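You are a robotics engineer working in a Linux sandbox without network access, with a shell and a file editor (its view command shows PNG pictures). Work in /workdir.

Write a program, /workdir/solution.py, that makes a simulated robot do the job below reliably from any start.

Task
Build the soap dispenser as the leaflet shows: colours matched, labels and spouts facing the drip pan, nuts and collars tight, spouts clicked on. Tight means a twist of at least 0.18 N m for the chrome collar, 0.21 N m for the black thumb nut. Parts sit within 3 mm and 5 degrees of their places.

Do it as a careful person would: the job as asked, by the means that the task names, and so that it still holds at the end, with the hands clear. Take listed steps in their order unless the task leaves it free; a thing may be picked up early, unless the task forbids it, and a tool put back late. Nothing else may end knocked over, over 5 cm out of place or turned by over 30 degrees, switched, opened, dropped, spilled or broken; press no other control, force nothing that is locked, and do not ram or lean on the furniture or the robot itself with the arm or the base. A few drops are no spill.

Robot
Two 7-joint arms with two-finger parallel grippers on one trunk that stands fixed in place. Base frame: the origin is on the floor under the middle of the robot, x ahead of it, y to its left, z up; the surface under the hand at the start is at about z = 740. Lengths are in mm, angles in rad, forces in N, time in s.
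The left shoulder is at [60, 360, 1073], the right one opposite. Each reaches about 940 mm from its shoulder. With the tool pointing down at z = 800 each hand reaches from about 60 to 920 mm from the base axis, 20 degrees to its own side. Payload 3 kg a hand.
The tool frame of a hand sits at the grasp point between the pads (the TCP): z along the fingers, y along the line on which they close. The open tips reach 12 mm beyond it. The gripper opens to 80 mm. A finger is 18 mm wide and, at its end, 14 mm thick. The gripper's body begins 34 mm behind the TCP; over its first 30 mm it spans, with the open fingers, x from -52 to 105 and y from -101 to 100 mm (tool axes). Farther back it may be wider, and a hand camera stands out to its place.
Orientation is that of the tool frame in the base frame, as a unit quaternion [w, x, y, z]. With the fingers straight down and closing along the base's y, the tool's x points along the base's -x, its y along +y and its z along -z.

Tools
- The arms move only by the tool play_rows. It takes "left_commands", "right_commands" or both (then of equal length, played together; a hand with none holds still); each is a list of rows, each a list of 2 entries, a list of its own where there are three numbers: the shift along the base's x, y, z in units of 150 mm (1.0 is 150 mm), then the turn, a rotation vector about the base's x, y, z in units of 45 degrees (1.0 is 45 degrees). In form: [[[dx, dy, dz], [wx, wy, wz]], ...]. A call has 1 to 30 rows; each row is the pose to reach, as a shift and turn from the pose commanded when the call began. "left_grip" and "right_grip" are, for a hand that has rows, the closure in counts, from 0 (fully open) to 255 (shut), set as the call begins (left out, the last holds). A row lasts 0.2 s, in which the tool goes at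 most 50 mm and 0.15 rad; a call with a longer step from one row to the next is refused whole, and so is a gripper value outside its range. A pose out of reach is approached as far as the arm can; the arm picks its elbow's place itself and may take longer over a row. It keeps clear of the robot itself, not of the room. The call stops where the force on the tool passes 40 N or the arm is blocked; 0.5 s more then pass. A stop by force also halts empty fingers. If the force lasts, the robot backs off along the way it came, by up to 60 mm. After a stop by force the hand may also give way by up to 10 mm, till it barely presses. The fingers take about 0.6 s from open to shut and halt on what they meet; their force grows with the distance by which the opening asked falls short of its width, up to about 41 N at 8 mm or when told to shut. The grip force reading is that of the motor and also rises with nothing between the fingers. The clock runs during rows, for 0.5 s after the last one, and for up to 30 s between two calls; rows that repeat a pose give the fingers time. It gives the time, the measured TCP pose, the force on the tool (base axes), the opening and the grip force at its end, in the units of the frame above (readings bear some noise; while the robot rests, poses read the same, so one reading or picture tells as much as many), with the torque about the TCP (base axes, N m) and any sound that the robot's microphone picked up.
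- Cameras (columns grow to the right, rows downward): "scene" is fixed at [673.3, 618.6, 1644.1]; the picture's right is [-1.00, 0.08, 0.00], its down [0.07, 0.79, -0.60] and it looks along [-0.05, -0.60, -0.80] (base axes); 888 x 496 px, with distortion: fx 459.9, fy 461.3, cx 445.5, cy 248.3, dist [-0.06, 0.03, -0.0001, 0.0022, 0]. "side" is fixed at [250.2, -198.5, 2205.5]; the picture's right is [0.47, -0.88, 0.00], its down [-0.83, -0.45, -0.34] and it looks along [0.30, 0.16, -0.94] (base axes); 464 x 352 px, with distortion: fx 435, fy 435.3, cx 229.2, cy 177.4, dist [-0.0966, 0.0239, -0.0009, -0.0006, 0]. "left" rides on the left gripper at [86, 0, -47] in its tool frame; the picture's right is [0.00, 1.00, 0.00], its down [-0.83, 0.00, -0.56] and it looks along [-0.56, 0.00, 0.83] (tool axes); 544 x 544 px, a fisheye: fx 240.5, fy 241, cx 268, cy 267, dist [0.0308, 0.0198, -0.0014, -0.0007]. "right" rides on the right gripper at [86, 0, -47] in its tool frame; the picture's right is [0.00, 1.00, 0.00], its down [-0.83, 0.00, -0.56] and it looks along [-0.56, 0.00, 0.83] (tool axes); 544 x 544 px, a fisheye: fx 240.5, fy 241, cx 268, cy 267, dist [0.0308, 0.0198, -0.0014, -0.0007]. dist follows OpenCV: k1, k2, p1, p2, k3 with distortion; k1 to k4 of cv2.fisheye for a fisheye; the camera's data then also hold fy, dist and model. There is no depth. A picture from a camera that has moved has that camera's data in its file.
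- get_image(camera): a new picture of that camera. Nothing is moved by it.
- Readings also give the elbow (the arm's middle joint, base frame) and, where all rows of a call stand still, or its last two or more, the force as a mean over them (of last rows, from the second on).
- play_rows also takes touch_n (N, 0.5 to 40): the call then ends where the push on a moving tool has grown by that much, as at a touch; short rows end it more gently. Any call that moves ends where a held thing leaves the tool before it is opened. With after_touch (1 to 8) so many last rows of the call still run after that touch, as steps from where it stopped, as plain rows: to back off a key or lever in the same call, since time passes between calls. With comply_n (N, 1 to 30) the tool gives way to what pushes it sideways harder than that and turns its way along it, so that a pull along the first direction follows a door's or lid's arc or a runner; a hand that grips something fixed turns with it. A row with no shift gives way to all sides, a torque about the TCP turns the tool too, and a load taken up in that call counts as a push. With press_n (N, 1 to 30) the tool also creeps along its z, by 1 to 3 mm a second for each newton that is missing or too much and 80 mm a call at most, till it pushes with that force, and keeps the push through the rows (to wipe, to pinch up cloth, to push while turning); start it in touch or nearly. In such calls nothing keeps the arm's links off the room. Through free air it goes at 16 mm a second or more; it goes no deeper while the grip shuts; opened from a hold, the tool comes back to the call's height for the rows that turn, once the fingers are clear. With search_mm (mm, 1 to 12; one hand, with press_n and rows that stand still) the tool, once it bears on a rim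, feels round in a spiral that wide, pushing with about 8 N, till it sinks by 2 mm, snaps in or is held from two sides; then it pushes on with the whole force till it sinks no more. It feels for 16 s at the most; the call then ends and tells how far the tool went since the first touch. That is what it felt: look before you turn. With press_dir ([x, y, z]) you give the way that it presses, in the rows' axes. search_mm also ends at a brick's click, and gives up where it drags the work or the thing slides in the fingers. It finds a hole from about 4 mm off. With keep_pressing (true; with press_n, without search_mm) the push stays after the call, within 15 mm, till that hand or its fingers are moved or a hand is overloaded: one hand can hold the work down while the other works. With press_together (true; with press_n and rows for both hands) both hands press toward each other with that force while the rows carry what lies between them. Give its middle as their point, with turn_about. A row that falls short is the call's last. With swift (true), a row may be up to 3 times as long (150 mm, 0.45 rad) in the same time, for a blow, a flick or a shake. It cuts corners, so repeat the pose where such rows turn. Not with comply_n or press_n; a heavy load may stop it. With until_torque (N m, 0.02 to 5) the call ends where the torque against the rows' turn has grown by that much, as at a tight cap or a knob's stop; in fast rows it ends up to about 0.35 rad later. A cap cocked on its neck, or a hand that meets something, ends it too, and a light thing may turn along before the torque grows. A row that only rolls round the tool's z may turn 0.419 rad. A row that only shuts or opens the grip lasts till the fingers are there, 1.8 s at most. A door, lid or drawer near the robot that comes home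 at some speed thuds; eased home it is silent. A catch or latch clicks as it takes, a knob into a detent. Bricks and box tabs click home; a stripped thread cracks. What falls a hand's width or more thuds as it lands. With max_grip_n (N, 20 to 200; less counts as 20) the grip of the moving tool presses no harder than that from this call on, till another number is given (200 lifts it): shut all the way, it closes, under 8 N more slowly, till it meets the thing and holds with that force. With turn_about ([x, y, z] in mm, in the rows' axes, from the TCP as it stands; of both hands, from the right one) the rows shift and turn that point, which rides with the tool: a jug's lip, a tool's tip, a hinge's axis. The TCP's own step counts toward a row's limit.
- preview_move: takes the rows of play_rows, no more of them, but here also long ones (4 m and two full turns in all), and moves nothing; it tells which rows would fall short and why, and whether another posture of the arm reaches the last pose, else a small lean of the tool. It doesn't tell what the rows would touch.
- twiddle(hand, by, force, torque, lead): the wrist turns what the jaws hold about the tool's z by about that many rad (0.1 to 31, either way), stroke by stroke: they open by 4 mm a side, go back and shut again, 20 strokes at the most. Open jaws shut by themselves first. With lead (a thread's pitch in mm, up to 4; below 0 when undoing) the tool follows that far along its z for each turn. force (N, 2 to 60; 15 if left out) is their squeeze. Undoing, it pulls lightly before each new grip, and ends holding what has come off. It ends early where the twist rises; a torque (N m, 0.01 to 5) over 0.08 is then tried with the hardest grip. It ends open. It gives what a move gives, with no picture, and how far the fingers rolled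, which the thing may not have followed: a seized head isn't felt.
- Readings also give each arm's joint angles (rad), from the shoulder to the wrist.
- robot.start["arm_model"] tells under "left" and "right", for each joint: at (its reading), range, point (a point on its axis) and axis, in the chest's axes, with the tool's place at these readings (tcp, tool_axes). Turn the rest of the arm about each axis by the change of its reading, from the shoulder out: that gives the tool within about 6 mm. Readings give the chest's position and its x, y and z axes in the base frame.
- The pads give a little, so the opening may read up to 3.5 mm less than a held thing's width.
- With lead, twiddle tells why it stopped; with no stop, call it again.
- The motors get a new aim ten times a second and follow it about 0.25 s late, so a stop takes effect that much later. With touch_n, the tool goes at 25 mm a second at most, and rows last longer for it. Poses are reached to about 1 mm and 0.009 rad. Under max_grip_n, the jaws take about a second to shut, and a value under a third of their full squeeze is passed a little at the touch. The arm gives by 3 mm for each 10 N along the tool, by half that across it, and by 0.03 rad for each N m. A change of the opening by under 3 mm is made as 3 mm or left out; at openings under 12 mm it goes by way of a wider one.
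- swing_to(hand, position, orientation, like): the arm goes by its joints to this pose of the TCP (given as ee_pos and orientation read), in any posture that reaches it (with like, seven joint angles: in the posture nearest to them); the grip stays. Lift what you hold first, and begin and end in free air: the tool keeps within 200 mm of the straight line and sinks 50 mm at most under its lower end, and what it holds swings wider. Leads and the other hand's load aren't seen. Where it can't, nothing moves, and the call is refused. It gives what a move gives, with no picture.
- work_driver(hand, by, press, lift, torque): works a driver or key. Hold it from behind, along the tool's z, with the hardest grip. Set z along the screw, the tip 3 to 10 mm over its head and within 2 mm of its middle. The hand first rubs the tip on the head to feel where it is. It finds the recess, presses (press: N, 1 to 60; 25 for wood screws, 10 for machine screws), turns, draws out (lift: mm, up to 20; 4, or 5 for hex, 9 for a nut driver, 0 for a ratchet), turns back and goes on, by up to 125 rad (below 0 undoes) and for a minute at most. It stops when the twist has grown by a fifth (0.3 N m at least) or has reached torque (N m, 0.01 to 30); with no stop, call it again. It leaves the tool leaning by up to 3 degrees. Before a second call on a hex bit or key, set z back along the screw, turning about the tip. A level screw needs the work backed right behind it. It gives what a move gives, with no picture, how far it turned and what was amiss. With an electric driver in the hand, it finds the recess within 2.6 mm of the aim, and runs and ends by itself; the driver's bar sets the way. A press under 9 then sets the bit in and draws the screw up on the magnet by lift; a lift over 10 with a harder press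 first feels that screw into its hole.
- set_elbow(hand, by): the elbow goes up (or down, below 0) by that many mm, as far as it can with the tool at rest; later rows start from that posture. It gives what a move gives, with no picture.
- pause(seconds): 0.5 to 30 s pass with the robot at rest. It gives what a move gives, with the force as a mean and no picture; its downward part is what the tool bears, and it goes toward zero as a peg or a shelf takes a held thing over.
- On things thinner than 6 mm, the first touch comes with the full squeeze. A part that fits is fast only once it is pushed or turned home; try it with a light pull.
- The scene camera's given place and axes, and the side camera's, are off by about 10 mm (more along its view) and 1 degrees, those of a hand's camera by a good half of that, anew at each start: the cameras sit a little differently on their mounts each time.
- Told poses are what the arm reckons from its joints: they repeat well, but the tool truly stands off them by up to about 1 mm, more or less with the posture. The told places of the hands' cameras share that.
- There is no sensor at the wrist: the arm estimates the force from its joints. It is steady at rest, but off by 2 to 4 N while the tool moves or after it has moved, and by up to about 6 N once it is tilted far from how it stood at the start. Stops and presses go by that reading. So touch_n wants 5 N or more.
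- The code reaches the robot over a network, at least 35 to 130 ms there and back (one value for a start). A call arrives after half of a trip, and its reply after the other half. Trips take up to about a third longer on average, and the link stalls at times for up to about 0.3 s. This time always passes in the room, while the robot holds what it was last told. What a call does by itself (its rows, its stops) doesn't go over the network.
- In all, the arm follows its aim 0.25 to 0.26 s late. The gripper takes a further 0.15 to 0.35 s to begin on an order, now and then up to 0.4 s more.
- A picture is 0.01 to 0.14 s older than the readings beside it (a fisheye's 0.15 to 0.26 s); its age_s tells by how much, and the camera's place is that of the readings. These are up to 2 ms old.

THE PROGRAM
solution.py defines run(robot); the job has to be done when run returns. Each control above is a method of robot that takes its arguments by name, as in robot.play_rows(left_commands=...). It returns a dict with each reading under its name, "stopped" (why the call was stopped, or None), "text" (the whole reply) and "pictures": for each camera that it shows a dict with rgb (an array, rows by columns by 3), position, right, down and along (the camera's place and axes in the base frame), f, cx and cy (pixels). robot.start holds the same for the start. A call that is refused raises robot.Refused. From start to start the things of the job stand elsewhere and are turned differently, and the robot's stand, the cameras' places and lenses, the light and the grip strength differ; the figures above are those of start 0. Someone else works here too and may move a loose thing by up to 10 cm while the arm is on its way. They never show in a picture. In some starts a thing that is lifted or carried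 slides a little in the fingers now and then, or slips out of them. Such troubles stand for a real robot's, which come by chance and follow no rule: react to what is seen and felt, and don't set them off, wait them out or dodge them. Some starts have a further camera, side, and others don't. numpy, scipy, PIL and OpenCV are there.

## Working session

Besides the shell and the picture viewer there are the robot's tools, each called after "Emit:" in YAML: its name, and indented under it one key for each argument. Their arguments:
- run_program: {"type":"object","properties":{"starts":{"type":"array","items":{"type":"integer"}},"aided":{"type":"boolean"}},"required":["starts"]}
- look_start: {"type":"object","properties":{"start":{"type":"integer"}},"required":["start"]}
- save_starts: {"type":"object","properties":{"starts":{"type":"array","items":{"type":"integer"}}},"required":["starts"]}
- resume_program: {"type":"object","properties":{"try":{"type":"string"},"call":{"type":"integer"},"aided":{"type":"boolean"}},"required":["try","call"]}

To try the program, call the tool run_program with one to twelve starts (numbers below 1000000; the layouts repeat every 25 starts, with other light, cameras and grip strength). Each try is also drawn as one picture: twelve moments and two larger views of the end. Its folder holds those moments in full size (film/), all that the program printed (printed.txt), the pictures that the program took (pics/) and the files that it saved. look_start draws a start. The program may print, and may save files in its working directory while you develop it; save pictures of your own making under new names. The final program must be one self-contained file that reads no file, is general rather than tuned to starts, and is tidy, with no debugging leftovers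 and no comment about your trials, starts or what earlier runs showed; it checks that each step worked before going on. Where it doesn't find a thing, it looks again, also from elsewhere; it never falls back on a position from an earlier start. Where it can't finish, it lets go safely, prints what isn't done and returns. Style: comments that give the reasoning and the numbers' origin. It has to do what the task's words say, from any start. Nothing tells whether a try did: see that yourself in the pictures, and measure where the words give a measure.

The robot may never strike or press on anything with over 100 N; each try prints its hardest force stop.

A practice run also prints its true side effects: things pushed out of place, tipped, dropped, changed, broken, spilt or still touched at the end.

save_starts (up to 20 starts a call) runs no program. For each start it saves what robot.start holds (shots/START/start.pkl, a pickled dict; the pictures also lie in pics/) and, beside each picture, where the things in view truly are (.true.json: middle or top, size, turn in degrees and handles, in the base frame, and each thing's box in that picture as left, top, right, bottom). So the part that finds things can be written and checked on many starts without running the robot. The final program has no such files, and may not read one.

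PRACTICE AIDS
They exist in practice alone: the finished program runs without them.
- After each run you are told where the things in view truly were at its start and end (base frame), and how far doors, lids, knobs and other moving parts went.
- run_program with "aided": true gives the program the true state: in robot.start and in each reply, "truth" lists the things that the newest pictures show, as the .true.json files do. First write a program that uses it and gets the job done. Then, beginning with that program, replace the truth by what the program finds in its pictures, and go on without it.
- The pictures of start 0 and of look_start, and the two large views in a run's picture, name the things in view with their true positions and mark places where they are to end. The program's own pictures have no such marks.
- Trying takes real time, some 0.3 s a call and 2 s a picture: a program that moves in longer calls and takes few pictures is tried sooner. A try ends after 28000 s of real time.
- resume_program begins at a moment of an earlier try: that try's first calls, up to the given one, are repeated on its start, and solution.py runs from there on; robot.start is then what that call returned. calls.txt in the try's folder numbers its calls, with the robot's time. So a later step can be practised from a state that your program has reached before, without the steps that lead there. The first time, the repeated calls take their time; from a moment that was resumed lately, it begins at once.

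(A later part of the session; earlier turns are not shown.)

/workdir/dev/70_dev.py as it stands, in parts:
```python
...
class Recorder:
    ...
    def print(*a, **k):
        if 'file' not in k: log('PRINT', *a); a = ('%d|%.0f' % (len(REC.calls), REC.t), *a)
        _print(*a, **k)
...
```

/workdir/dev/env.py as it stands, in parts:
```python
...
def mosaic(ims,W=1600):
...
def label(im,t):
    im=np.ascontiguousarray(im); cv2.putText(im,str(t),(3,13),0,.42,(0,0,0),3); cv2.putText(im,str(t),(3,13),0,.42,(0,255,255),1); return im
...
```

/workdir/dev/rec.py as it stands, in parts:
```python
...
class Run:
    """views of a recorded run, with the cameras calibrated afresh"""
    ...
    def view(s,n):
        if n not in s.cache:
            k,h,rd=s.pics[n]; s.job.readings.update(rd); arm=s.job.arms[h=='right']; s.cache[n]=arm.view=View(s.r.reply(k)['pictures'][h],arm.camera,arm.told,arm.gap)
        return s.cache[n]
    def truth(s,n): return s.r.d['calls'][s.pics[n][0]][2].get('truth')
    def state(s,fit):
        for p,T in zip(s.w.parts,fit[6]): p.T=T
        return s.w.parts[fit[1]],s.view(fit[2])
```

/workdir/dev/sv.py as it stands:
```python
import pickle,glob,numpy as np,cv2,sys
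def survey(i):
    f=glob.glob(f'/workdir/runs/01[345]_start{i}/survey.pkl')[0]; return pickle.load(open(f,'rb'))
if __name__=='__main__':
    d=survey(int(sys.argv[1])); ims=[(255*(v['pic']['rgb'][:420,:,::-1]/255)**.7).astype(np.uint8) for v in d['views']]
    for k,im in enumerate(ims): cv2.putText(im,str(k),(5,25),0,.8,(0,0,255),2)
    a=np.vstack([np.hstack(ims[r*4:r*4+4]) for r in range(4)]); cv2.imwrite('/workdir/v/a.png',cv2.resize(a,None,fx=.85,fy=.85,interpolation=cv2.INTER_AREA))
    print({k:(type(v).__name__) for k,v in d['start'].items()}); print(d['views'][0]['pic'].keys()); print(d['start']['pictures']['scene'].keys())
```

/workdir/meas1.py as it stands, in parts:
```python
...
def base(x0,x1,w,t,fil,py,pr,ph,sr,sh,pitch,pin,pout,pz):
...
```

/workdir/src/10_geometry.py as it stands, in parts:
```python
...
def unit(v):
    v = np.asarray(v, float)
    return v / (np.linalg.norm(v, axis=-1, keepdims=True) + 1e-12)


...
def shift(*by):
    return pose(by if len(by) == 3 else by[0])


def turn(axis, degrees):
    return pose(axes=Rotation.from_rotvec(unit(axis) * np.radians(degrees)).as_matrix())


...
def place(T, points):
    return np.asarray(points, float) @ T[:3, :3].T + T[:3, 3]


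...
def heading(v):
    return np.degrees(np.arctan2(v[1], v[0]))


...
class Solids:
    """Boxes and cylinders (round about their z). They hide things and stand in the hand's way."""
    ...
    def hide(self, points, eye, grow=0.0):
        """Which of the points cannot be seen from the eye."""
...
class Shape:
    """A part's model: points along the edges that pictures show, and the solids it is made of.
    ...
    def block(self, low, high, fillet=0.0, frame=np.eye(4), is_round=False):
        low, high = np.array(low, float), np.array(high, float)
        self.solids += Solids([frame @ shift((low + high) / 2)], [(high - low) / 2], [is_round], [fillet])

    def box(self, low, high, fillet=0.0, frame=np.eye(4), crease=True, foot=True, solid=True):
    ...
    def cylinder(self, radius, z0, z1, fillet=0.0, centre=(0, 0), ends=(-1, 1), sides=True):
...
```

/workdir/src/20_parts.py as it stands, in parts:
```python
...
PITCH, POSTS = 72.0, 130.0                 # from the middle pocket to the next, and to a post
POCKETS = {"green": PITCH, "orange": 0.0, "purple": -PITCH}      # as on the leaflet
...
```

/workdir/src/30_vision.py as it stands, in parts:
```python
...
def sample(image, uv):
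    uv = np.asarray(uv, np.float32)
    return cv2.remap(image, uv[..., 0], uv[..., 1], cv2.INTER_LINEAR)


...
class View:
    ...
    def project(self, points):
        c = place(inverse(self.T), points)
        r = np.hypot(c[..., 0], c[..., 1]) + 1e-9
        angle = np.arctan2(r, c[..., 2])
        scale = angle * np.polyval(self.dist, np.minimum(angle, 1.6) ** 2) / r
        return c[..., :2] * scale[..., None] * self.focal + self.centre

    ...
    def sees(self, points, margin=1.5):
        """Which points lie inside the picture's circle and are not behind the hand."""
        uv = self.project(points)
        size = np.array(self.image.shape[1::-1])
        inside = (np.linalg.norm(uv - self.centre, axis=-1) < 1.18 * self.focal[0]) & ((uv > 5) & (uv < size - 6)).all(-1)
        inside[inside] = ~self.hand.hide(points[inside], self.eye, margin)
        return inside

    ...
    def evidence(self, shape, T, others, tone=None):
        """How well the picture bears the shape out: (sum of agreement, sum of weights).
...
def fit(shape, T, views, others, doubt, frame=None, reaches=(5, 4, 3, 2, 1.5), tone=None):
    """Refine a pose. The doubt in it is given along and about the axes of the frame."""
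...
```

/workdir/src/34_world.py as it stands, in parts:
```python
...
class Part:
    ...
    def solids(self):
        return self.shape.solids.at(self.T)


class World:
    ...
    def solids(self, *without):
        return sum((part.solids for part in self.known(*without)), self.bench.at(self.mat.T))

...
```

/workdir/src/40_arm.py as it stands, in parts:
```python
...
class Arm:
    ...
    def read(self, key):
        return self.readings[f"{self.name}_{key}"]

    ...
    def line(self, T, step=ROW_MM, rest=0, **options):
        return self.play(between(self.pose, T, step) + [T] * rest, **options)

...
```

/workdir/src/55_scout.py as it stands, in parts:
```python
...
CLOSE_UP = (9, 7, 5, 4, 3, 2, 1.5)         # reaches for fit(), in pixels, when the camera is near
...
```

```bash
cd /workdir && cat src/60_job.py; cat dev/70_dev.py; cat dev/rec.py dev/sub.py mk.sh
```

```text
# --------------------------------------------------------------------------------------------
# The job.
# --------------------------------------------------------------------------------------------

TOUCH = 6.0                  # N: over the 4 N by which the force reading errs in a move
SNUG = (1.2, 1.2, 0.3, 0.3, 0.3, 1.5)      # the doubt in a part that sits in its place

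# How far over its place a part can first catch on a rim, in mm.
ENTRY = {"pan": 5, "grid": 10.5, "tile": 10, "flask": 18, "bar": 21, "nut": 5, "pump": 26, "collar": 9, "spout": 11}
# By how much a threaded part sinks till it is tight, the thread's pitch, the TCP's height over the
# tight part (the pads then cover it from first to last), its width, and the twist asked for (N m).
THREADS = {"nut": (6.9, 1.25, 16, 27, 0.21), "collar": (5.5, 2.75, 18, 34, 0.18)}


class Job(Scout):
    def steps(self):
        """Give each part its place. Returns the parts in the leaflet's order."""
        w = self.world
        by_side = lambda parts: sorted(parts, key=lambda part: 0 if part.T is None else -part.T[1, 3])
        steps = [(w.pan, w.base, (-70, 0, 0)), (w.grid, w.pan, (0, 0, 3.8)),
                 *((tile, w.base, (-35, tile.y, 0)) for tile in w.tiles),
                 *((flask, w.base, (0, flask.y, 0)) for flask in w.flasks), (w.bar, w.base, (0, 0, 90.5)),
                 *((nut, w.base, (0, y, 102.4)) for nut, y in zip(by_side(w.nuts), (POSTS, -POSTS))),
                 *((part, flask, (0, 0, z)) for parts, z in ((by_side(w.pumps), 111), (by_side(w.collars), 104.5), (w.spouts, 131))
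                   for part, flask in zip(parts, w.flasks))]
        for part, host, offset in steps:
            part.host, part.on_host = host, shift(offset)
        return [part for part, _, _ in steps]

    def build(self):
        self.begin()
        self.find(self.world.base)
        self.world.base.placed = True
        order = self.steps()
        for k, part in enumerate(order):
            if part in self.world.flasks + self.world.pumps:
                self.make_room(order[k:])
            self.bring(part)
            if part.kind.name in THREADS:
                self.tighten(part)

    # ---- Which move comes next

    def can_take(self, part):
        return np.isfinite(self.planner.take(part, self.world.relief(part))[1]).any()

    def make_room(self, to_come):
        """Set aside now what the hand could no longer get at when its turn comes."""
        known = [part for part in to_come if part.T is not None]
        for k, part in enumerate(known):
            now = [other.T for other in known[:k]]
            for other in known[:k]:
                other.T = other.seat
            shut_in = k > 0 and part.T is not None and not self.can_take(part)
            for other, T in zip(known, now):
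                other.T = T
            if shut_in and self.can_take(part):
                self.bring(part, aside=True, away=[part.middle])

    def next_move(self, part, aside, away):
        """A move for the part; if there is none, the loose part that is in the way is set aside first."""
        move = self.planner.plan(part, part.seat, aside, away)
        if move:
            return move
        loose = [other for other in self.world.known(part, self.world.leaflet) if not other.placed]
        for other in sorted(loose, key=lambda other: other.solids.distance(part.middle[None])[0])[:5]:
            T, other.T = other.T, None
            frees = self.planner.plan(part, part.seat, aside, away)
            other.T = T
            if frees and self.planner.plan(other, other.seat, True, [part.middle]):
                self.bring(other, aside=True, away=[part.middle])
                return None
        raise Trouble("no hand can get at it")

    def bring(self, part, aside=False, away=()):
        """Put a part in its place, or aside, in as many moves as that takes."""
        troubles = 0
        for _ in range(16):
            try:
                self.find(part)
                if not part.upright and not part.inspected:
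                    self.inspect(part)
                if part.faces is not None and not aside:
                    self.look_for_label(part)
                # What leans is set on its foot first, and so is a flask whose label is still hidden.
                by_the_mat = aside or part.faces is not None or (part.kind.stands and not part.upright)
                move = self.next_move(part, by_the_mat, away)
                if move and self.approach(part, move):
                    self.pick(part, move)
                    if move.final:
                        return self.fit_in(part, move)
                    self.set_down(move.arm, move.to)
                    if aside:
                        return None
            except (Trouble, self.robot.Refused) as trouble:
                print(f"{part.name}: {trouble}")
                self.let_go()
                troubles += 1
                if troubles == 6:
                    break
        raise Trouble(f"the {part.name} could not be put in its place")

    # ---- Taking

    def lower(self, arm, T, enough, gap=None):
        """Go straight down towards a pose until a touch. Returns how far over it the hand ends. The
        force reading can err by as much as a touch, so one that comes too early is tried again."""
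        for _ in range(5):
            before = arm.pose[2, 3]
            stopped = arm.play(between(arm.pose, T, 5), gap, touch_n=TOUCH)
            short = arm.pose[2, 3] - T[2, 3]
            if arm.part and not arm.holding:
                raise Trouble("it slipped out of the fingers")
            if not stopped and short > 1.5:                      # it bears on something: ease off
                arm.play([raised(arm.pose, short - 0.5)])
            if not stopped or short <= enough or before - arm.pose[2, 3] < 0.8:
                break
        return short

    def approach(self, part, move):
        """Go over the part and look again. Returns whether the planned move still holds."""
        view = self.look(move.arm, raised(move.start @ move.grasp, HOVER), move.opening)
        evidence, T = self.world.refine(part, part.T, [view], FLAT, CLOSE_UP)
        if evidence < part.kind.seen:
            if part.inspected:             # it was seen a moment ago; from here the fingers may hide it
                return True
            self.review(part.middle)
            part.inspected = part.T is not None and part.upright
            return False
        moved = np.linalg.norm(place(T, part.kind.skin) - place(part.T, part.kind.skin), axis=1).max()
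        if part.kind.fold == 0 and part.upright:                 # a round part keeps the turn it was given
            T = shift(T[:3, 3] - part.T[:3, 3]) @ part.T
        move.start, part.T = T @ inverse(part.T) @ move.start, T
        return moved < 3.5

    def pick(self, part, move):
        arm, tool = move.arm, move.start @ move.grasp
        arm.width, rise = move.width, self.planner.rise(part, part.T, self.world.relief(part)) + 10
        arm.line(raised(tool, HOVER - 8))
        blocked = self.lower(arm, tool, 1.5) > 2.5
        if not blocked:
            arm.grip(0)
        if blocked or not arm.holding:
            gap = arm.gap
            arm.grip(move.opening)
            arm.line(raised(arm.pose, HOVER), DESCENT)
            part.misses.append(tool)
            part.inspected = False
            self.review(part.middle)
            raise Trouble("the hand met something on its way down" if blocked else f"the jaws shut to {gap} mm, not {move.width}")
        # The pads centre the part and square it up; along them it stays as it was seen.
        x, _, z, _, tip, _ = unscrew(inverse(arm.pose) @ tool)
        arm.part, arm.hold, arm.origin = part, screw(np.array([x, 0, z, 0, tip, 0])) @ inverse(move.grasp), move.start
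        part.last, part.T, part.placed, part.inspected = part.T, None, False, False
        arm.line(raised(arm.pose, rise), DESCENT)
        if not arm.holding:
            raise Trouble("it slipped out of the fingers")

    # ---- Putting

    def check_hold(self, arm, view):
        """A part may have slid down or tipped between the pads."""
        part, T = arm.part, arm.pose @ arm.hold
        closing = arm.pose[:3, 1]
        axes = np.transpose([unit(np.cross(closing, Z)), closing, unit(np.cross(np.cross(closing, Z), closing))])
        evidence, seen = self.world.refine(part, T, [view], (0.7, 0.3, 4, 0.3, 5, 0.5), CLOSE_UP, axes)
        moved = np.linalg.norm(place(seen, part.kind.skin) - place(T, part.kind.skin), axis=1).max()
        if moved > 1.5 and evidence > max(self.world.evidence(part, T, [view]) + 0.1, part.kind.seen):
            arm.hold = inverse(arm.pose) @ seen

    def check_hosts(self, part, view, held=None):
        """Measure from here where the part's place is: that also takes out the arm's own errors."""
        world = self.world
        if held is not None:
            part.T = held
        try:
            evidence, T = world.refine(world.base, world.base.T, [view], (3, 3, 0.1, 0.05, 0.05, 1), CLOSE_UP)
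            if evidence < 0.6 * world.base.kind.seen:
                raise Trouble("the base is not where it was")
            world.move(world.base, T)
            if part.host is not world.base:
                evidence, T = world.refine(part.host, part.host.T, [view], (1, 1, 0.1, 0.1, 0.1, 1))
                world.move(part.host, T)
        finally:
            if held is not None:
                part.T = None

    def release(self, arm):
        """Open and rise straight. The part is taken to be where the hand held it."""
        part, T = arm.part, arm.pose @ arm.hold
        arm.grip(min(max(arm.width + 12, 13), 80))
        arm.part, part.T, part.misses = None, T, []
        arm.line(arm.drawn_in(raised(arm.pose, HOVER)), DESCENT, rest=2)

    def set_down(self, arm, T):
        part = arm.part
        rise = self.planner.rise(part, T, self.world.relief()) + 20
        self.check_hold(arm, self.look(arm, raised(T @ inverse(arm.hold), rise)))
        tool = T @ inverse(arm.hold)
        arm.line(raised(tool, rise - 3))
        short = self.lower(arm, raised(tool, -7), 10) - 7
        self.release(arm)
        if abs(short) > 4 or not part.upright:
            # Let go of on its edge or on something else, it has to be looked for.
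            rest = part.kind.nearest_rest(part.T)
            part.T = about(part.middle, swing((part.T @ inverse(rest))[:3, 2], Z)) @ part.T
        part.T = raised(part.T, place(T, part.kind.skin)[:, 2].min() - place(part.T, part.kind.skin)[:, 2].min())

    def insert(self, arm, tool, entry):
        """Lower a part into its place. Where it catches on the rim, tap round the spot."""
        self.lower(arm, raised(tool, entry + 3), 1)
        taps = [(0, 0)] + [(radius, 60 * k + 30 * ring) for ring, radius in enumerate((1.1, 2.2)) for k in range(6)]
        for radius, towards in taps:
            aim = shift(radius * leaning(90, towards)) @ tool
            if radius:
                arm.play([raised(arm.pose, 3), raised(aim, arm.pose[2, 3] + 3 - aim[2, 3])])
            if self.lower(arm, raised(aim, -7), 9) - 7 < 2.2:
                return True
        return False

    def snap(self, arm, tool):
        """Push a spout home. It takes about 12 N, by which the arm gives some 7 mm."""
        self.lower(arm, raised(tool, ENTRY["spout"] + 3), 1)
        for depth in (8, 12):
            arm.play(between(arm.pose, raised(tool, -depth), 3) + [raised(tool, -depth), raised(tool, -depth / 2), tool], touch_n=24)
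            if "snap" in self.readings["heard"]:
                return True
            if arm.pose[2, 3] > tool[2, 3] + 6:
                break
        return False

    def fit_in(self, part, move):
        arm, spin = move.arm, inverse(part.seat) @ move.to
        rise = self.planner.rise(part, part.seat, self.world.relief()) + 18
        for _ in range(3):
            view = self.look(arm, raised(part.seat @ spin @ inverse(arm.hold), rise))
            self.check_hold(arm, view)
            self.check_hosts(part, view, arm.pose @ arm.hold)
            tool = part.seat @ spin @ inverse(arm.hold)
            arm.line(raised(tool, rise - 4))
            if self.snap(arm, tool) if part in self.world.spouts else self.insert(arm, tool, ENTRY[part.kind.name]):
                break
            arm.line(raised(tool, rise), DESCENT)
        else:
            raise Trouble("it does not go in")
        self.release(arm)
        self.verify(part, self.look(arm))

    def verify(self, part, view):
        world, seat = self.world, part.seat
        evidence, T = world.refine(part, seat, [view], SNUG)
        elsewhere, _ = world.refine(part, seat, [view], FREE, CLOSE_UP)
        part.T, part.placed = T, True

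    def let_go(self):
        """After trouble: put back what is still held, and note what is not."""
        for arm in self.arms:
            part = arm.part
            if part and arm.holding:
                try:
                    self.set_down(arm, arm.origin)
                except (Trouble, self.robot.Refused) as trouble:
                    print(f"{part.name}: {trouble}")
            if arm.part:
                self.release(arm)
                part.lose()

    # ---- Screwing

    def tighten(self, part):
        """Turn a nut or a collar, stroke by stroke, until it holds against the fingers."""
        sink, pitch, height, width, wanted = THREADS[part.kind.name]
        aim = lambda: tool_at(place(part.seat, (0, 0, height - sink)))
        arm = max(self.arms, key=lambda arm: arm.posture(aim())[0])
        first = arm.side * np.degrees(arm.last_joint.mean()) + 125
        wound = lambda: aim() @ turn(Z, arm.twist(aim()) - first)
        self.check_hosts(part, self.look(arm, arm.drawn_in(raised(wound(), HOVER - 15)), width + 12))
        tool, turned, arm.width = wound(), 0.0, width
        if self.lower(arm, tool, 1.5) > 2.5:
            raise Trouble(f"the hand cannot get down to the {part.name}")
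        roll = lambda a, b, step, **options: arm.play([tool @ turn(Z, d) for d in np.linspace(a, b, int(abs(b - a) / step) + 2)], **options)
        at = lambda: first - arm.twist(arm.pose)
        held = 0
        while turned < 360 * (sink / pitch + 2.5) and held < 2:
            if at() > 200:
                roll(at(), 0, 23)
            start = at()
            arm.grip(0)
            if not held:
                roll(start, 235, 20, until_torque=0.35)
            roll(at(), at() + 12, 3, until_torque=0.6)
            turned += at() - start
            torque, joint = self.readings[f"{arm.name}_ft_torque"][2], arm.read("joint angles")[6]
            arm.grip(width + 10)
            twist = 0.25 * (torque - arm.read("ft_torque")[2]) + 0.75 * arm.side * (joint - arm.read("joint angles")[6]) / 0.03
            held = held + 1 if twist > 0.8 * wanted else 0
        arm.line(arm.drawn_in(raised(arm.pose, HOVER - 15)), DESCENT, rest=2)
        part.on_host = raised(part.on_host, -sink)
        self.verify(part, self.look(arm))


def run(robot):
    cv2.setNumThreads(1)
    job = Job(robot)
    try:
        job.build()
    except (Trouble, robot.Refused) as trouble:
        print(f"Stopped: {trouble}.")
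        job.let_go()
    for arm in job.arms:
        job.park(arm)
    undone = [part.name for part in job.world.parts if not part.placed and part is not job.world.leaflet]
    print("Not done: " + ", ".join(undone) + "." if undone else "The dispenser is built.")


# ---- development only
import pickle, sys, time, traceback
LOG = open('log.txt', 'w', buffering=1)
class Recorder:
    def __init__(s, robot): s.r, s.start, s.Refused, s.calls, s.truth, s.t, s.npic = robot, robot.start, robot.Refused, [], [], 0, 0
    def __getattr__(s, name):
        def call(**k):
            try: r = getattr(s.r, name)(**k)
            except s.Refused as e: s.calls.append((name, k, str(e))); log('REFUSED', str(e)[:200]); raise
            q = dict(r); s.t = r.get('t', s.t)
            if q.get('pictures'):
                q['pictures'] = {c: dict(p, rgb=cv2.imencode('.png', p['rgb'], [cv2.IMWRITE_PNG_COMPRESSION, 1])[1]) for c, p in q['pictures'].items()}; s.npic += 1
            if r.get('truth') and name == 'get_image': s.truth = r['truth']
            s.calls.append((name, k, q)); return r
        return call
REC = None
def log(*a): print('%d|%.0f' % (len(REC.calls), REC.t), *a, file=LOG)
def f1(v): return ','.join('%.1f' % x for x in np.ravel(v))
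def short(p): return ((p.tone or '')[:1] if p.tone in POCKETS else '') + p.kind.name
def terr(p, T):
    m = place(T, p.kind.middle); c = [np.array(t['centre']) - m for t in REC.truth if p.kind.name in t['name'] and (p.tone not in POCKETS or p.tone in t['name'])]
    return 'tru ' + f1(min(c, key=np.linalg.norm)) if c else ''
def wrap_(cls, name, after=None, before=None):
    f = getattr(cls, name)
    def g(*a, **k):
        caller = sys._getframe(1).f_code.co_name; b = before(caller, *a, **k) if before else None
        r = f(*a, **k)
        if after: after(caller, b, r, *a, **k)
        return r
    setattr(cls, name, g)
def a_refine(caller, b, r, w, p, T, views, doubt, *a, **k):
    if caller not in ('refine_resting',):
        log('  fit', caller, short(p), 'e%.2f' % r[0], 'd', f1(place(r[1], p.kind.middle) - place(T, p.kind.middle)), 'r', f1(np.degrees(rotation_vector(r[1] @ inverse(T)))), terr(p, r[1]), 'pic', REC.npic - 1)
        FITS.append((caller, w.parts.index(p), REC.npic - 1, T, r[1], r[0], [q.T for q in w.parts]))
FITS = []
wrap_(World, 'refine', a_refine)
def a_play(caller, b, r, arm, poses, gap=None, **k):
    d = arm.pose[:3, 3] - poses[-1][:3, 3]
    log('   ', arm.name[0], caller, len(poses), f1(arm.pose[:3, 3]), 'd', f1(d), 'a%.1f' % apart(arm.pose, poses[-1])[1], 'F', f1(arm.read('wrist_force')), 'Mz%.2f' % arm.read('ft_torque')[2], 'j%.3f' % arm.read('joint angles')[6], 'g%.1f/%.0f' % (arm.gap, arm.read('finger_force')), (r or '')[15:75], arm.readings['heard'].strip())
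wrap_(Arm, 'play', a_play)
def a_plan(caller, b, m, P, p, goal, aside=False, away=()):
    lean = lambda T: angle_between(T[:3, 2], -Z)
    log('PLAN', short(p), f1(p.middle), 't%.0f' % angle_between(p.T[:3, 2], Z), 'aside' * bool(aside), 'None' if m is None else '%s lean %.0f>%.0f w%.0f/%.0f %s cost %.1f' % (m.arm.name, lean(m.start @ m.grasp), lean(m.to @ m.grasp), m.width, m.opening, 'final' if m.final else 'to ' + f1(m.to[:2, 3]), m.cost))
wrap_(Planner, 'plan', a_plan)
def b_search(caller, w, parts, *a): return list(parts), time.process_time()
def a_search(caller, b, r, w, parts, views, *a):
    log('SEARCH', caller, '%.0fs' % (time.process_time() - b[1]), '; '.join(short(p) + (' None' if p.T is None else ' %s t%.0f e%.2f %s' % (f1(p.middle), angle_between(p.T[:3, 2], Z), w.evidence(p, p.T, w.best_views(p, p.T, views)), terr(p, p.T) if len(b[0]) < 5 else '')) for p in b[0]))
wrap_(World, 'search', a_search, b_search)
wrap_(World, 'find_mat', lambda c, b, r, w, v: log('MAT %.2f' % r, f1(w.mat.T[:2, 3]), heading(w.mat.T[:3, 0])))
wrap_(World, 'find_label', lambda c, b, r, w, f, v: log('LABEL', short(f), 'ok' if f.faces is None else f1(f.faces * 10)))
for n in ('tighten', 'review', 'inspect', 'look_for_label', 'let_go', 'survey', 'make_room'):
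    if hasattr(Job, n): wrap_(Job, n, None, lambda c, j, *a, n=n, **k: log(n.upper(), short(a[0]) if a and isinstance(a[0], Part) else ''))
_run, _print = run, print
def run(robot):
    global REC, print
    REC = Recorder(robot); t0 = time.time()
    def print(*a, **k):
        if 'file' not in k: log('PRINT', *a); a = ('%d|%.0f' % (len(REC.calls), REC.t), *a)
        _print(*a, **k)
    try: _run(REC)
    except Exception: _print(traceback.format_exc()[-900:]); log(traceback.format_exc())
    finally:
        _print('t %.0f calls %d pics %d wall %.0f cpu %.0f' % (REC.t, len(REC.calls), REC.npic, time.time() - t0, time.process_time()))
        pickle.dump(dict(start=dict(robot.start), calls=REC.calls, fits=FITS), open('rec.pkl', 'wb'))
import os; os.chdir('/workdir')
exec(open('/workdir/dev/env.py').read().replace('[1-5]*','[1-6]*'))
class Replay:
    """gives the recorded replies in order"""
    class Refused(Exception): pass
    def __init__(s,name):
        s.d=pickle.load(open(glob.glob(f'runs/{name}/rec.pkl')[0],'rb')); s.start=s.d['start']; s.k=0
    def reply(s,k):
        r=s.d['calls'][k][2]
        if isinstance(r,dict) and r.get('pictures'): r=dict(r,pictures={c:dict(p,rgb=cv2.imdecode(p['rgb'],1)) for c,p in r['pictures'].items()})
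        return r
    def __getattr__(s,name):
        def call(**k):
            while s.d['calls'][s.k][0]!=name: s.k+=1
            s.k+=1; return s.reply(s.k-1)
        return call
class Run:
    """views of a recorded run, with the cameras calibrated afresh"""
    def __init__(s,name):
        s.r=r=Replay(name); s.job=j=Job(r); s.w=j.world; s.fits=r.d['fits']; s.pics=[]; rd=dict(r.start); s.cache={}
        for k,(n,kw,q) in enumerate(r.d['calls']):
            if n=='get_image': s.pics.append((k,kw['camera'],dict(rd)))
            elif isinstance(q,dict): rd.update(q)
        f=f'runs/{name}/cal.pkl'
        if os.path.exists(f) and not os.environ.get('RECAL'):
            cams,s.w.mat.T,s.base=pickle.load(open(f,'rb'))
            for a,c in zip(j.arms,cams): a.camera.__dict__.update(c)
        else:
            j.search_table=lambda v:None; j.travel=lambda *a,**k:None; cnt=itertools.count()
            j.look=lambda arm,T=None,gap=None:s.view(next(cnt)); j.begin(); s.base=s.w.base.T
            pickle.dump(([a.camera.__dict__ for a in j.arms],s.w.mat.T,s.base),open(f,'wb'))
    def view(s,n):
        if n not in s.cache:
            k,h,rd=s.pics[n]; s.job.readings.update(rd); arm=s.job.arms[h=='right']; s.cache[n]=arm.view=View(s.r.reply(k)['pictures'][h],arm.camera,arm.told,arm.gap)
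        return s.cache[n]
    def truth(s,n): return s.r.d['calls'][s.pics[n][0]][2].get('truth')
    def state(s,fit):
        for p,T in zip(s.w.parts,fit[6]): p.T=T
        return s.w.parts[fit[1]],s.view(fit[2])
def sub(f,a,b):
    f='/workdir/src/'+[x for x in __import__('os').listdir('/workdir/src') if x.startswith(str(f))][0]
    s=open(f).read(); assert s.count(a)==1,(f,a,s.count(a)); open(f,'w').write(s.replace(a,b))
cd /workdir; cat src/*.py > solution.py; [ "$1" = final ] || cat dev/70_dev.py >> solution.py; python -m pyflakes solution.py 2>/dev/null | head; python -c "compile(open('solution.py').read(),'s','exec')"; wc -l solution.py
```

```bash
cd /workdir && cat dev/r1.py; cat dev/env.py | head -60; ls runs | tail -8; grep -h "check_hosts" runs/016_start*/log.txt | head -50
```

```text
exec(open('/workdir/dev/rec.py').read())
ims=[]
for a in sys.argv[1:]:
    name,pic=a.split(':'); R=Run(name); f=[f for f in R.fits if f[2]==int(pic) and f[0]=='check_hosts'][0]; p,v=R.state(f)
    print(a,R.base[:2,3],f[3][:2,3],f[4][:2,3],unscrew(v.camera.drift)); ims.append(label(overlay(v,[(p.shape,R.base)],1.45,others=R.w.solids(p),gamma=.5,box=(0,30,543,430)),a))
cv2.imwrite('v/a.png',mosaic(ims,1590))
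import sys,time,pickle,glob,types
sys.path[:0]=['/workdir','/workdir/dev']
for f in sorted(glob.glob('/workdir/src/[1-5]*.py')): exec(compile(open(f).read(),f,'exec'))
from sv import survey
cv2.setNumThreads(1); np.set_printoptions(precision=2,suppress=True,linewidth=160)
def load_views(i):
    d=survey(i); cams={'left':Camera(),'right':Camera()}
    return d,cams,[View(v['pic'],cams[v['hand']],v['pose'],v['gap']) for v in d['views']]
def overlay(v,items,scale=4,pad=12,gamma=.7,others=Solids(),box=None):
    pts=[v.contour(sh,T,others)[1] for sh,T in items]; uv=np.concatenate(pts)
    if not len(uv): return np.zeros((10,10,3),np.uint8)
    lo=np.maximum(uv.min(0)-pad,0).astype(int); hi=np.minimum(uv.max(0)+pad,543).astype(int)
    if box is not None: lo,hi=np.array(box[:2]),np.array(box[2:])
    if scale>20: scale=scale/max(hi-lo)
    im=(255*np.clip(v.image[lo[1]:hi[1],lo[0]:hi[0],::-1]/255,0,1)**gamma).astype(np.uint8); im=cv2.resize(im,None,fx=scale,fy=scale,interpolation=cv2.INTER_CUBIC)
    for p in uv: cv2.circle(im,tuple((((p-lo+.5)*scale-.5)*16).astype(int)),13,(0,0,255),-1,cv2.LINE_AA,4)
    return im
def mosaic(ims,W=1600):
    rows=[];cur=[]
    for i in ims:
        i=i[:,:W]
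        if sum(c.shape[1]+3 for c in cur)+i.shape[1]>W and cur: rows.append(cur);cur=[]
        cur.append(i)
    rows.append(cur); out=[]
    for r in rows:
        h=max(i.shape[0] for i in r); x=np.hstack([cv2.copyMakeBorder(i,0,h-i.shape[0]+3,0,3,0) for i in r]); out.append(cv2.copyMakeBorder(x,0,0,0,max(0,W+3-x.shape[1]),0)[:,:W+3])
    return np.vstack(out)
def label(im,t):
    im=np.ascontiguousarray(im); cv2.putText(im,str(t),(3,13),0,.42,(0,0,0),3); cv2.putText(im,str(t),(3,13),0,.42,(0,255,255),1); return im
def ortho(views,z,x0,x1,y0,y1,step=1.,power=3):
    xs=np.arange(x1,x0,-step); ys=np.arange(y1,y0,-step); P=np.stack([*np.meshgrid(xs,ys,indexing='ij'),np.full((len(xs),len(ys)),z)],-1)
    acc=0;W=1e-30
    for v in views:
        c=P[::6,::6]; m=cv2.resize(v.sees(c.reshape(-1,3),5).reshape(c.shape[:2]).astype(np.float32),P.shape[1::-1])>.99
        d=P-v.eye; r=np.linalg.norm(d,axis=-1); w=(m*(-d[...,2]/r*200/r).clip(0)**power)[...,None]
        acc=acc+w*sample(v.image,v.project(P)); W=W+w
    return (255*np.clip(acc/W/255,0,1)**.8).astype(np.uint8)[...,::-1]
def calibrated(i):
    d,cams,V=load_views(i); c=pickle.load(open('/workdir/dev/cal.pkl','rb'))[i]
    for h in cams: cams[h].mount,cams[h].drift=c['mount'][h],c['drift'][h]
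    for v,e in zip(V,d['views']): v.hand=hand_solids(e['gap']).only(slice(0,5)).at(v.camera.drift@e['pose'])
    return d,c,V
014_start23
015_start24
016_start0
016_start1
016_start2
016_start3
016_start4
016_start5
48|103   fit check_hosts base e0.63 d -0.7,-1.0,-0.1 r -0.0,-0.0,-0.1  pic 19
70|136   fit check_hosts base e0.62 d 0.8,1.8,0.0 r -0.0,0.0,0.0  pic 22
70|136   fit check_hosts pan e0.87 d -0.0,-0.3,0.0 r -0.0,-0.0,-0.0 tru -0.2,-1.9,-0.3 pic 22
118|196   fit check_hosts base e0.46 d 0.5,-1.0,-0.0 r 0.0,-0.0,0.0  pic 25
161|243   fit check_hosts base e0.36 d 0.3,0.3,0.0 r -0.0,0.0,0.4  pic 26
178|269   fit check_hosts base e0.45 d 0.1,0.4,-0.0 r -0.0,0.0,-0.5  pic 29
192|290   fit check_hosts base e0.53 d -0.1,0.1,0.0 r -0.0,-0.0,0.1  pic 32
235|360   fit check_hosts base e0.60 d -1.5,-0.2,-0.0 r 0.0,0.0,-0.0  pic 37
47|101   fit check_hosts base e0.60 d 0.2,3.4,0.1 r 0.0,-0.0,-0.4  pic 19
91|150   fit check_hosts base e0.60 d 0.0,-0.5,0.0 r 0.0,-0.0,0.1  pic 20
135|198   fit check_hosts base e0.58 d -0.0,0.1,0.0 r 0.0,-0.0,-0.1  pic 21
190|264   fit check_hosts base e0.59 d 0.1,0.6,0.1 r 0.0,-0.0,-0.1  pic 24
234|314   fit check_hosts base e0.61 d -0.5,-1.2,0.0 r 0.0,-0.0,0.2  pic 25
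281|372   fit check_hosts base e0.55 d -0.2,-1.7,0.0 r -0.0,-0.0,0.1  pic 28
281|372   fit check_hosts pan e0.83 d 0.2,-1.2,0.0 r -0.0,-0.0,0.0 tru -0.0,0.6,-0.1 pic 28
296|398   fit check_hosts base e0.53 d 0.0,-0.5,0.0 r 0.0,-0.0,0.2  pic 31
323|436   fit check_hosts base e0.37 d 0.6,-0.8,-0.0 r 0.0,0.0,0.0  pic 34
338|458   fit check_hosts base e0.52 d 0.1,1.4,0.0 r -0.0,0.0,-0.1  pic 37
399|553   fit check_hosts base e0.56 d -0.6,-1.2,-0.0 r -0.0,-0.0,0.4  pic 42
442|602   fit check_hosts base e0.53 d -0.7,0.3,-0.0 r -0.0,-0.0,-0.4  pic 43
47|98   fit check_hosts base e0.64 d -1.3,0.7,0.0 r 0.0,0.0,1.1  pic 19
48|106   fit check_hosts base e0.64 d -1.0,-1.5,-0.0 r -0.0,0.0,-0.1  pic 19
48|102   fit check_hosts base e0.61 d -0.6,-1.6,-0.1 r -0.0,-0.0,-0.1  pic 19
69|133   fit check_hosts base e0.47 d 1.2,1.4,0.0 r 0.0,-0.0,0.3  pic 22
69|133   fit check_hosts pan e0.60 d -0.0,1.0,-0.0 r -0.0,-0.0,-0.1 tru 0.2,-2.9,-0.0 pic 22
117|191   fit check_hosts base e0.42 d -0.8,0.3,0.0 r 0.0,-0.0,-0.2  pic 25
142|226   fit check_hosts base e0.39 d 0.8,0.8,0.0 r 0.0,-0.0,-0.1  pic 28
161|254   fit check_hosts base e0.31 d 0.3,0.0,-0.0 r 0.0,-0.0,-0.5  pic 31
205|300   fit check_hosts base e0.27 d 0.6,0.2,0.0 r -0.0,-0.0,-0.3  pic 32
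248|346   fit check_hosts base e0.28 d -0.1,-0.2,0.0 r 0.0,-0.0,0.1  pic 33
```

```bash
cd /workdir && cat > dev/r3.py <<'E'
exec(open('/workdir/dev/rec.py').read())
def variant(inner,floor,outer=27.6,zo=18):
    s = Shape(5)
    s.box((-101, -146.5, -12), (31.6, 146.5, 0), 1, crease=False)
    for y in POCKETS.values():
        for k in range(4):
            wall = shift(0, y, 0) @ turn(Z, 90 * k)
            s.block((25, -outer, 0), (outer-.2, outer-.2, zo-.2), frame=wall)
            if inner: s.line(*place(wall, [(25, -25, 18), (25, 25, 18)]), -wall[:3, 0], Z)
            if floor: s.line(*place(wall, [(outer, -outer, zo), (outer, outer, zo)]), wall[:3, 0], Z)
        for x in (-40, -32): s.block((x, y - 25, 0), (x + 2, y + 25, 10))
    for y in (-POSTS, POSTS):
        s.spacing = 4
        s.cylinder(8, 0, 90, centre=(0, y), ends=(1,))
        s.spacing = 2
        s.cylinder(4, 90, 107, 0.5, centre=(0, y), ends=(1,))
    return s
V={'old':variant(1,1,27.4),'outer':variant(0,1),'none':variant(0,0)}
E={k:[] for k in V}
for i in range(6):
    R=Run(f'016_start{i}'); t=[t for t in R.truth(3) if 'base' in t['name'] or 'stand' in t['name']]
    print(i,'survey',R.base[:3,3],'%.2f'%heading(R.base[:3,0]),[(x['name'],x['centre'],x.get('turn')) for x in t][:1])
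    for f in R.fits:
        if f[0]=='check_hosts' and f[1]==0:
            p,v=R.state(f); out=''
            for k,s in V.items():
                T=fit(s,R.base,[v],R.w.solids(p),(3,3,.1,.05,.05,1),shift(place(R.base,p.kind.middle)),CLOSE_UP if 0 else (5,4,3,2,1.5))
                a,b=v.evidence(s,T,R.w.solids(p)); a0,b0=v.evidence(s,R.base,R.w.solids(p))
                d=np.r_[(T-R.base)[:2,3],heading(T[:3,0])-heading(R.base[:3,0])]; E[k].append(d)
                out+='  %s %s e%.2f/%.2f'%(k,d,a/(b+3),a0/(b0+3))
            print('  ',f[2],R.pics[f[2]][1][0],out)
for k in E: print(k,np.mean(E[k],0),np.std(E[k],0))
E
python dev/r3.py
```

```text
0 survey [783.67 -59.49 760.02] 0.08 []
1 survey [783.3  -60.7  759.97] 0.13 []
   19 l   old [-0.64 -1.02 -0.14] e0.63/0.55  outer [-0.58 -0.83 -0.13] e0.64/0.60  none [-0.52 -0.03 -0.1 ] e0.89/0.87
   22 r   old [ 0.11  0.74 -0.11] e0.62/0.58  outer [ 0.03  0.92 -0.15] e0.74/0.70  none [-0.07 -0.09 -0.09] e0.83/0.81
   25 l   old [0.68 0.38 0.37] e0.38/0.38  outer [0.56 0.35 0.32] e0.37/0.38  none [0.37 0.38 0.27] e0.35/0.35
   26 l   old [0.84 0.39 0.34] e0.36/0.23  outer [0.82 0.44 0.36] e0.37/0.21  none [0.81 0.43 0.35] e0.37/0.19
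   29 r   old [ 0.96  0.49 -0.2 ] e0.45/0.43  outer [ 0.71  0.66 -0.19] e0.56/0.54  none [ 0.25 -1.07  0.02] e0.66/0.64
   32 r   old [ 0.83  0.64 -0.08] e0.53/0.45  outer [ 0.71  0.63 -0.07] e0.51/0.43  none [ 0.62  0.63 -0.04] e0.49/0.42
   37 l   old [-0.64  0.37 -0.12] e0.60/0.56  outer [-0.67  0.31 -0.12] e0.64/0.60  none [-0.66  0.32 -0.12] e0.67/0.62
2 survey [783.83 -59.74 760.04] 0.03 []
   19 r   old [-0.21  1.14 -0.14] e0.65/0.56  outer [-0.19  1.49 -0.16] e0.72/0.62  none [-0.33  0.56 -0.08] e0.89/0.83
   20 r   old [ 0.02  0.97 -0.13] e0.65/0.58  outer [ 0.    1.18 -0.14] e0.77/0.65  none [-0.06  0.69 -0.09] e0.88/0.87
   21 r   old [-0.04  0.97 -0.24] e0.65/0.57  outer [-0.06  1.26 -0.24] e0.74/0.66  none [-0.16  0.48 -0.18] e0.87/0.84
   24 r   old [-0.18  1.01 -0.19] e0.64/0.55  outer [-0.13  1.45 -0.22] e0.70/0.57  none [-0.22  0.36 -0.16] e0.89/0.83
   25 r   old [-0.28  0.94 -0.21] e0.65/0.59  outer [-0.27  1.24 -0.22] e0.74/0.64  none [-0.36  0.77 -0.17] e0.87/0.71
   28 r   old [-0.31  0.52 -0.24] e0.55/0.43  outer [-0.23  0.66 -0.3 ] e0.71/0.58  none [-0.31 -0.36  0.29] e0.65/0.54
   31 l   old [-0.66  0.22 -0.03] e0.43/0.53  outer [-0.59  0.24 -0.01] e0.44/0.54  none [-0.71  0.2  -0.05] e0.44/0.54
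   34 r   old [ 0.47  0.5  -0.09] e0.40/0.34  outer [ 0.25 -0.45 -0.05] e0.46/0.41  none [-0.01 -1.28  0.09] e0.39/0.27
   37 r   old [ 0.49  0.79 -0.09] e0.58/0.50  outer [ 0.5   0.86 -0.03] e0.64/0.50  none [ 0.54  0.83 -0.08] e0.62/0.51
   42 l   old [-0.97 -0.15 -0.07] e0.51/0.55  outer [-1.05 -0.11 -0.14] e0.66/0.67  none [-0.93 -0.49 -0.12] e0.84/0.81
   43 l   old [-0.93 -0.1   0.02] e0.53/0.56  outer [-1.01 -0.17 -0.07] e0.66/0.66  none [-0.95 -0.5  -0.09] e0.82/0.78
3 survey [783.66 -59.79 760.03] -0.01 []
   19 r   old [ 0.8   1.32 -0.23] e0.57/0.57  outer [-0.09  1.27  0.26] e0.72/0.63  none [-0.05 -0.37  0.23] e0.75/0.76
4 survey [784.   -60.42 760.03] -0.01 []
   19 l   old [-0.17 -0.24 -0.2 ] e0.57/0.57  outer [ 1.05 -1.75  0.42] e0.54/0.58  none [-0.83  2.08 -0.47] e0.80/0.69
5 survey [783.66 -60.03 760.03] 0.00 []
   19 l   old [-0.56  0.27 -0.09] e0.60/0.60  outer [-0.47 -1.77 -0.08] e0.66/0.64  none [-0.42  0.18 -0.06] e0.84/0.83
   22 r   old [0.61 0.8  0.2 ] e0.53/0.52  outer [0.71 1.   0.18] e0.69/0.54  none [-0.23 -0.33  0.11] e0.71/0.67
   25 l   old [-0.15  0.17  0.09] e0.42/0.39  outer [-0.13  0.15  0.06] e0.41/0.38  none [-0.19  0.16  0.07] e0.41/0.37
   28 r   old [0.58 0.69 0.09] e0.39/0.29  outer [ 0.58  0.97 -0.02] e0.40/0.29  none [0.58 0.91 0.01] e0.47/0.33
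   31 l   old [-0.3  -0.52  0.09] e0.32/0.22  outer [-0.14  0.57 -0.08] e0.46/0.37  none [-0.26  1.99 -0.2 ] e0.64/0.62
   32 l   old [-0.54 -0.38  0.06] e0.34/0.21  outer [-0.35 -0.6   0.01] e0.49/0.28  none [-0.45  1.6  -0.19] e0.62/0.60
   33 l   old [-0.43 -0.58  0.14] e0.34/0.21  outer [-0.3   0.55 -0.04] e0.47/0.33  none [-0.04  1.4  -0.21] e0.62/0.61
old [-0.02  0.38 -0.04] [0.57 0.57 0.16]
outer [-0.01  0.39 -0.03] [0.55 0.85 0.18]
none [-0.17  0.35 -0.04] [0.46 0.8  0.17]
```

```bash
cd /workdir && cat > dev/r4.py <<'E'
exec(open('/workdir/dev/rec.py').read())
us=np.arange(18,32,.2); zs=np.arange(-3,24,.25); acc=np.zeros((4,2,len(zs),len(us))); W=np.zeros((4,2))+1e-9
for i in range(6):
    R=Run(f'016_start{i}')
    pics=sorted({f[2] for f in R.fits if f[0]=='check_hosts' and f[1]==0})[:3]+list(range(3,18))
    for n in pics:
        v=R.view(n)
        f=[f for f in R.fits if f[2]==n and f[0]=='check_hosts']
        if f: R.state(f[0]); others=R.w.solids(R.w.base)
        else: others=Solids()
        for y in POCKETS.values():
            for k in range(4):
                wall=R.base@shift(0,y,0)@turn(Z,90*k)
                for t in np.arange(-16,17,4):
                    c=place(wall,(25,t,18)); d=np.linalg.norm(c-v.eye)
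                    if d>260 or not v.sees(c[None],4)[0] or others.hide(c[None],v.eye,3)[0]: continue
                    P=place(wall,np.stack([*np.meshgrid(us,[t],zs,indexing='ij')],-1)[:,0].transpose(1,0,2)); uv=v.project(P)
                    al=unit(v.project(c+wall[:3,1])-v.project(c)); ac=np.array([-al[1],al[0]])
                    g=np.linalg.norm(sample(v.image,uv+.6*ac)-sample(v.image,uv-.6*ac),axis=-1)/v.grain
                    s=int((v.eye-c)@wall[:3,0]>0); w=(200/d)**2
                    acc[k,s]+=w*g**2/(g**2+9); W[k,s]+=w
ims=[]
for k in range(4):
    a=acc[k].sum(0)/W[k].sum(); a=(acc[k]/W[k][:,None,None])[W[k]>3].mean(0)
    im=cv2.applyColorMap((255*a/a.max()).astype(np.uint8)[::-1],cv2.COLORMAP_JET); im=cv2.resize(im,None,fx=5,fy=6.25,interpolation=0)
    for u in range(18,32,2): cv2.putText(im,str(u),(int((u-18)*25)-8,668),0,.4,(255,255,255),1); cv2.line(im,(int((u-18)*25+2),672),(int((u-18)*25+2),675),(255,255,255))
    for z in range(-2,24,2): cv2.putText(im,str(z),(0,int((24-z)*25)),0,.4,(255,255,255),1)
    ims.append(label(im,f'wall {k} {W[k].round()}'))
cv2.imwrite('v/a.png',mosaic(ims,1450))
E
python dev/r4.py
```

```text
(no output)
```

View /workdir/v/a.png

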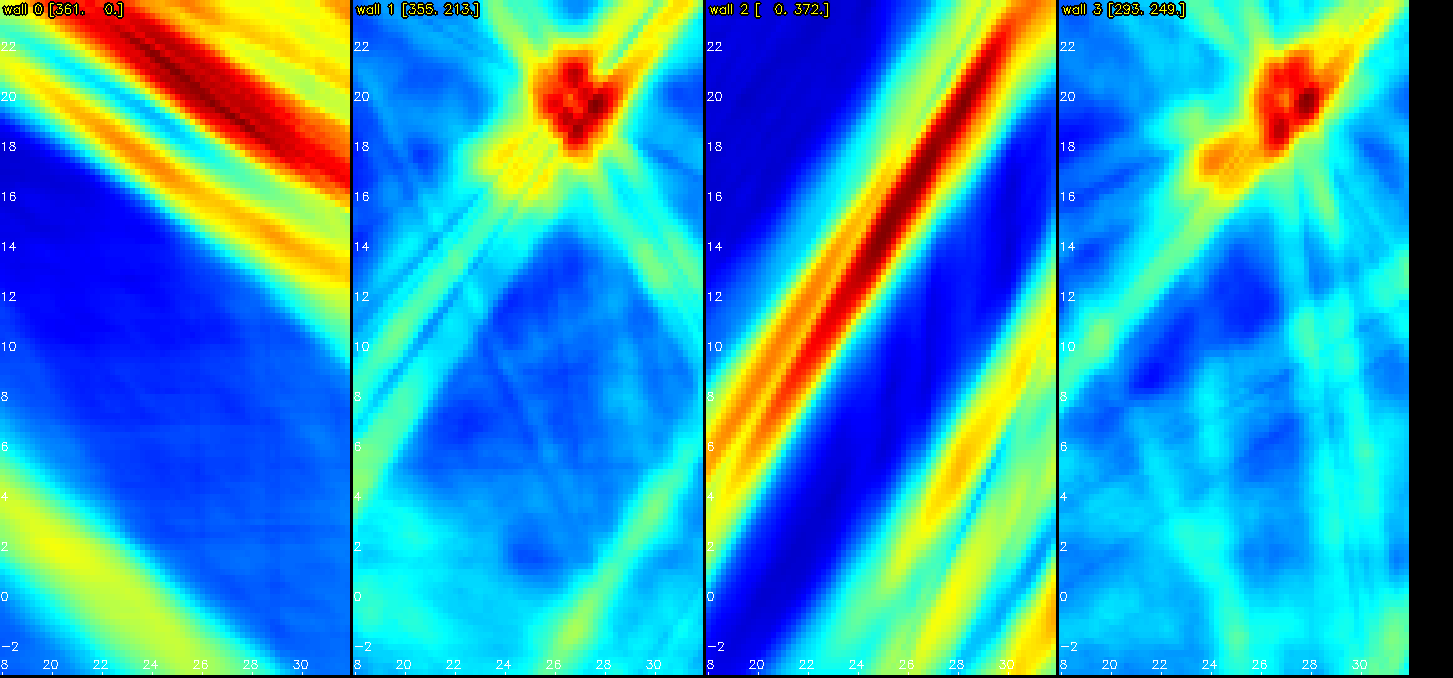

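```bash
cd /workdir && python - <<'E'
s=open('dev/r3.py').read()
a=s.index('def variant'); b=s.index('E={k')
s=s[:a]+'''def variant(lip):
    s = Shape(5)
    s.box((-101, -146.5, -12), (31.6, 146.5, 0), 1, crease=False)
    for y in POCKETS.values():
        for k in range(4):
            wall = shift(0, y, 0) @ turn(Z, 90 * k)
            s.block((25, -27.4, 0), (27.4, 27.4, 19.5), frame=wall)
            if lip:
                u,z,r=lip; ends=place(wall, [(u, -22, z), (u, 22, z)])
                s.line(*ends, unit(-wall[:3,0]+Z*.6), wall[:3,0],r,crease=False)
        for x in (-40, -32): s.block((x, y - 25, 0), (x + 2, y + 25, 10))
    for y in (-POSTS, POSTS):
        s.spacing = 4
        s.cylinder(8, 0, 90, centre=(0, y), ends=(1,))
        s.spacing = 2
        s.cylinder(4, 90, 107, 0.5, centre=(0, y), ends=(1,))
    return s
V={'none':variant(0),'a':variant((27,20,.9)),'b':variant((27,20.3,.6)),'c':variant((26.8,20,1.2))}
'''+s[b:]
s=s.replace("[t for t in R.truth(3) if 'base' in t['name'] or 'stand' in t['name']]","R.truth(19)")
s=s.replace("for x in t][:1])","for x in t if x['size'][0]>120 or x['size'][1]>250][:3])")
open('dev/r3.py','w').write(s)
E
python dev/r3.py
```

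```text
Traceback (most recent call last):
  File "/workdir/dev/r3.py", line 22, in <module>
    R=Run(f'016_start{i}'); t=R.truth(19)
                              ~~~~~~~^^^^
  File "<string>", line 36, in truth
IndexError: list index out of range
```

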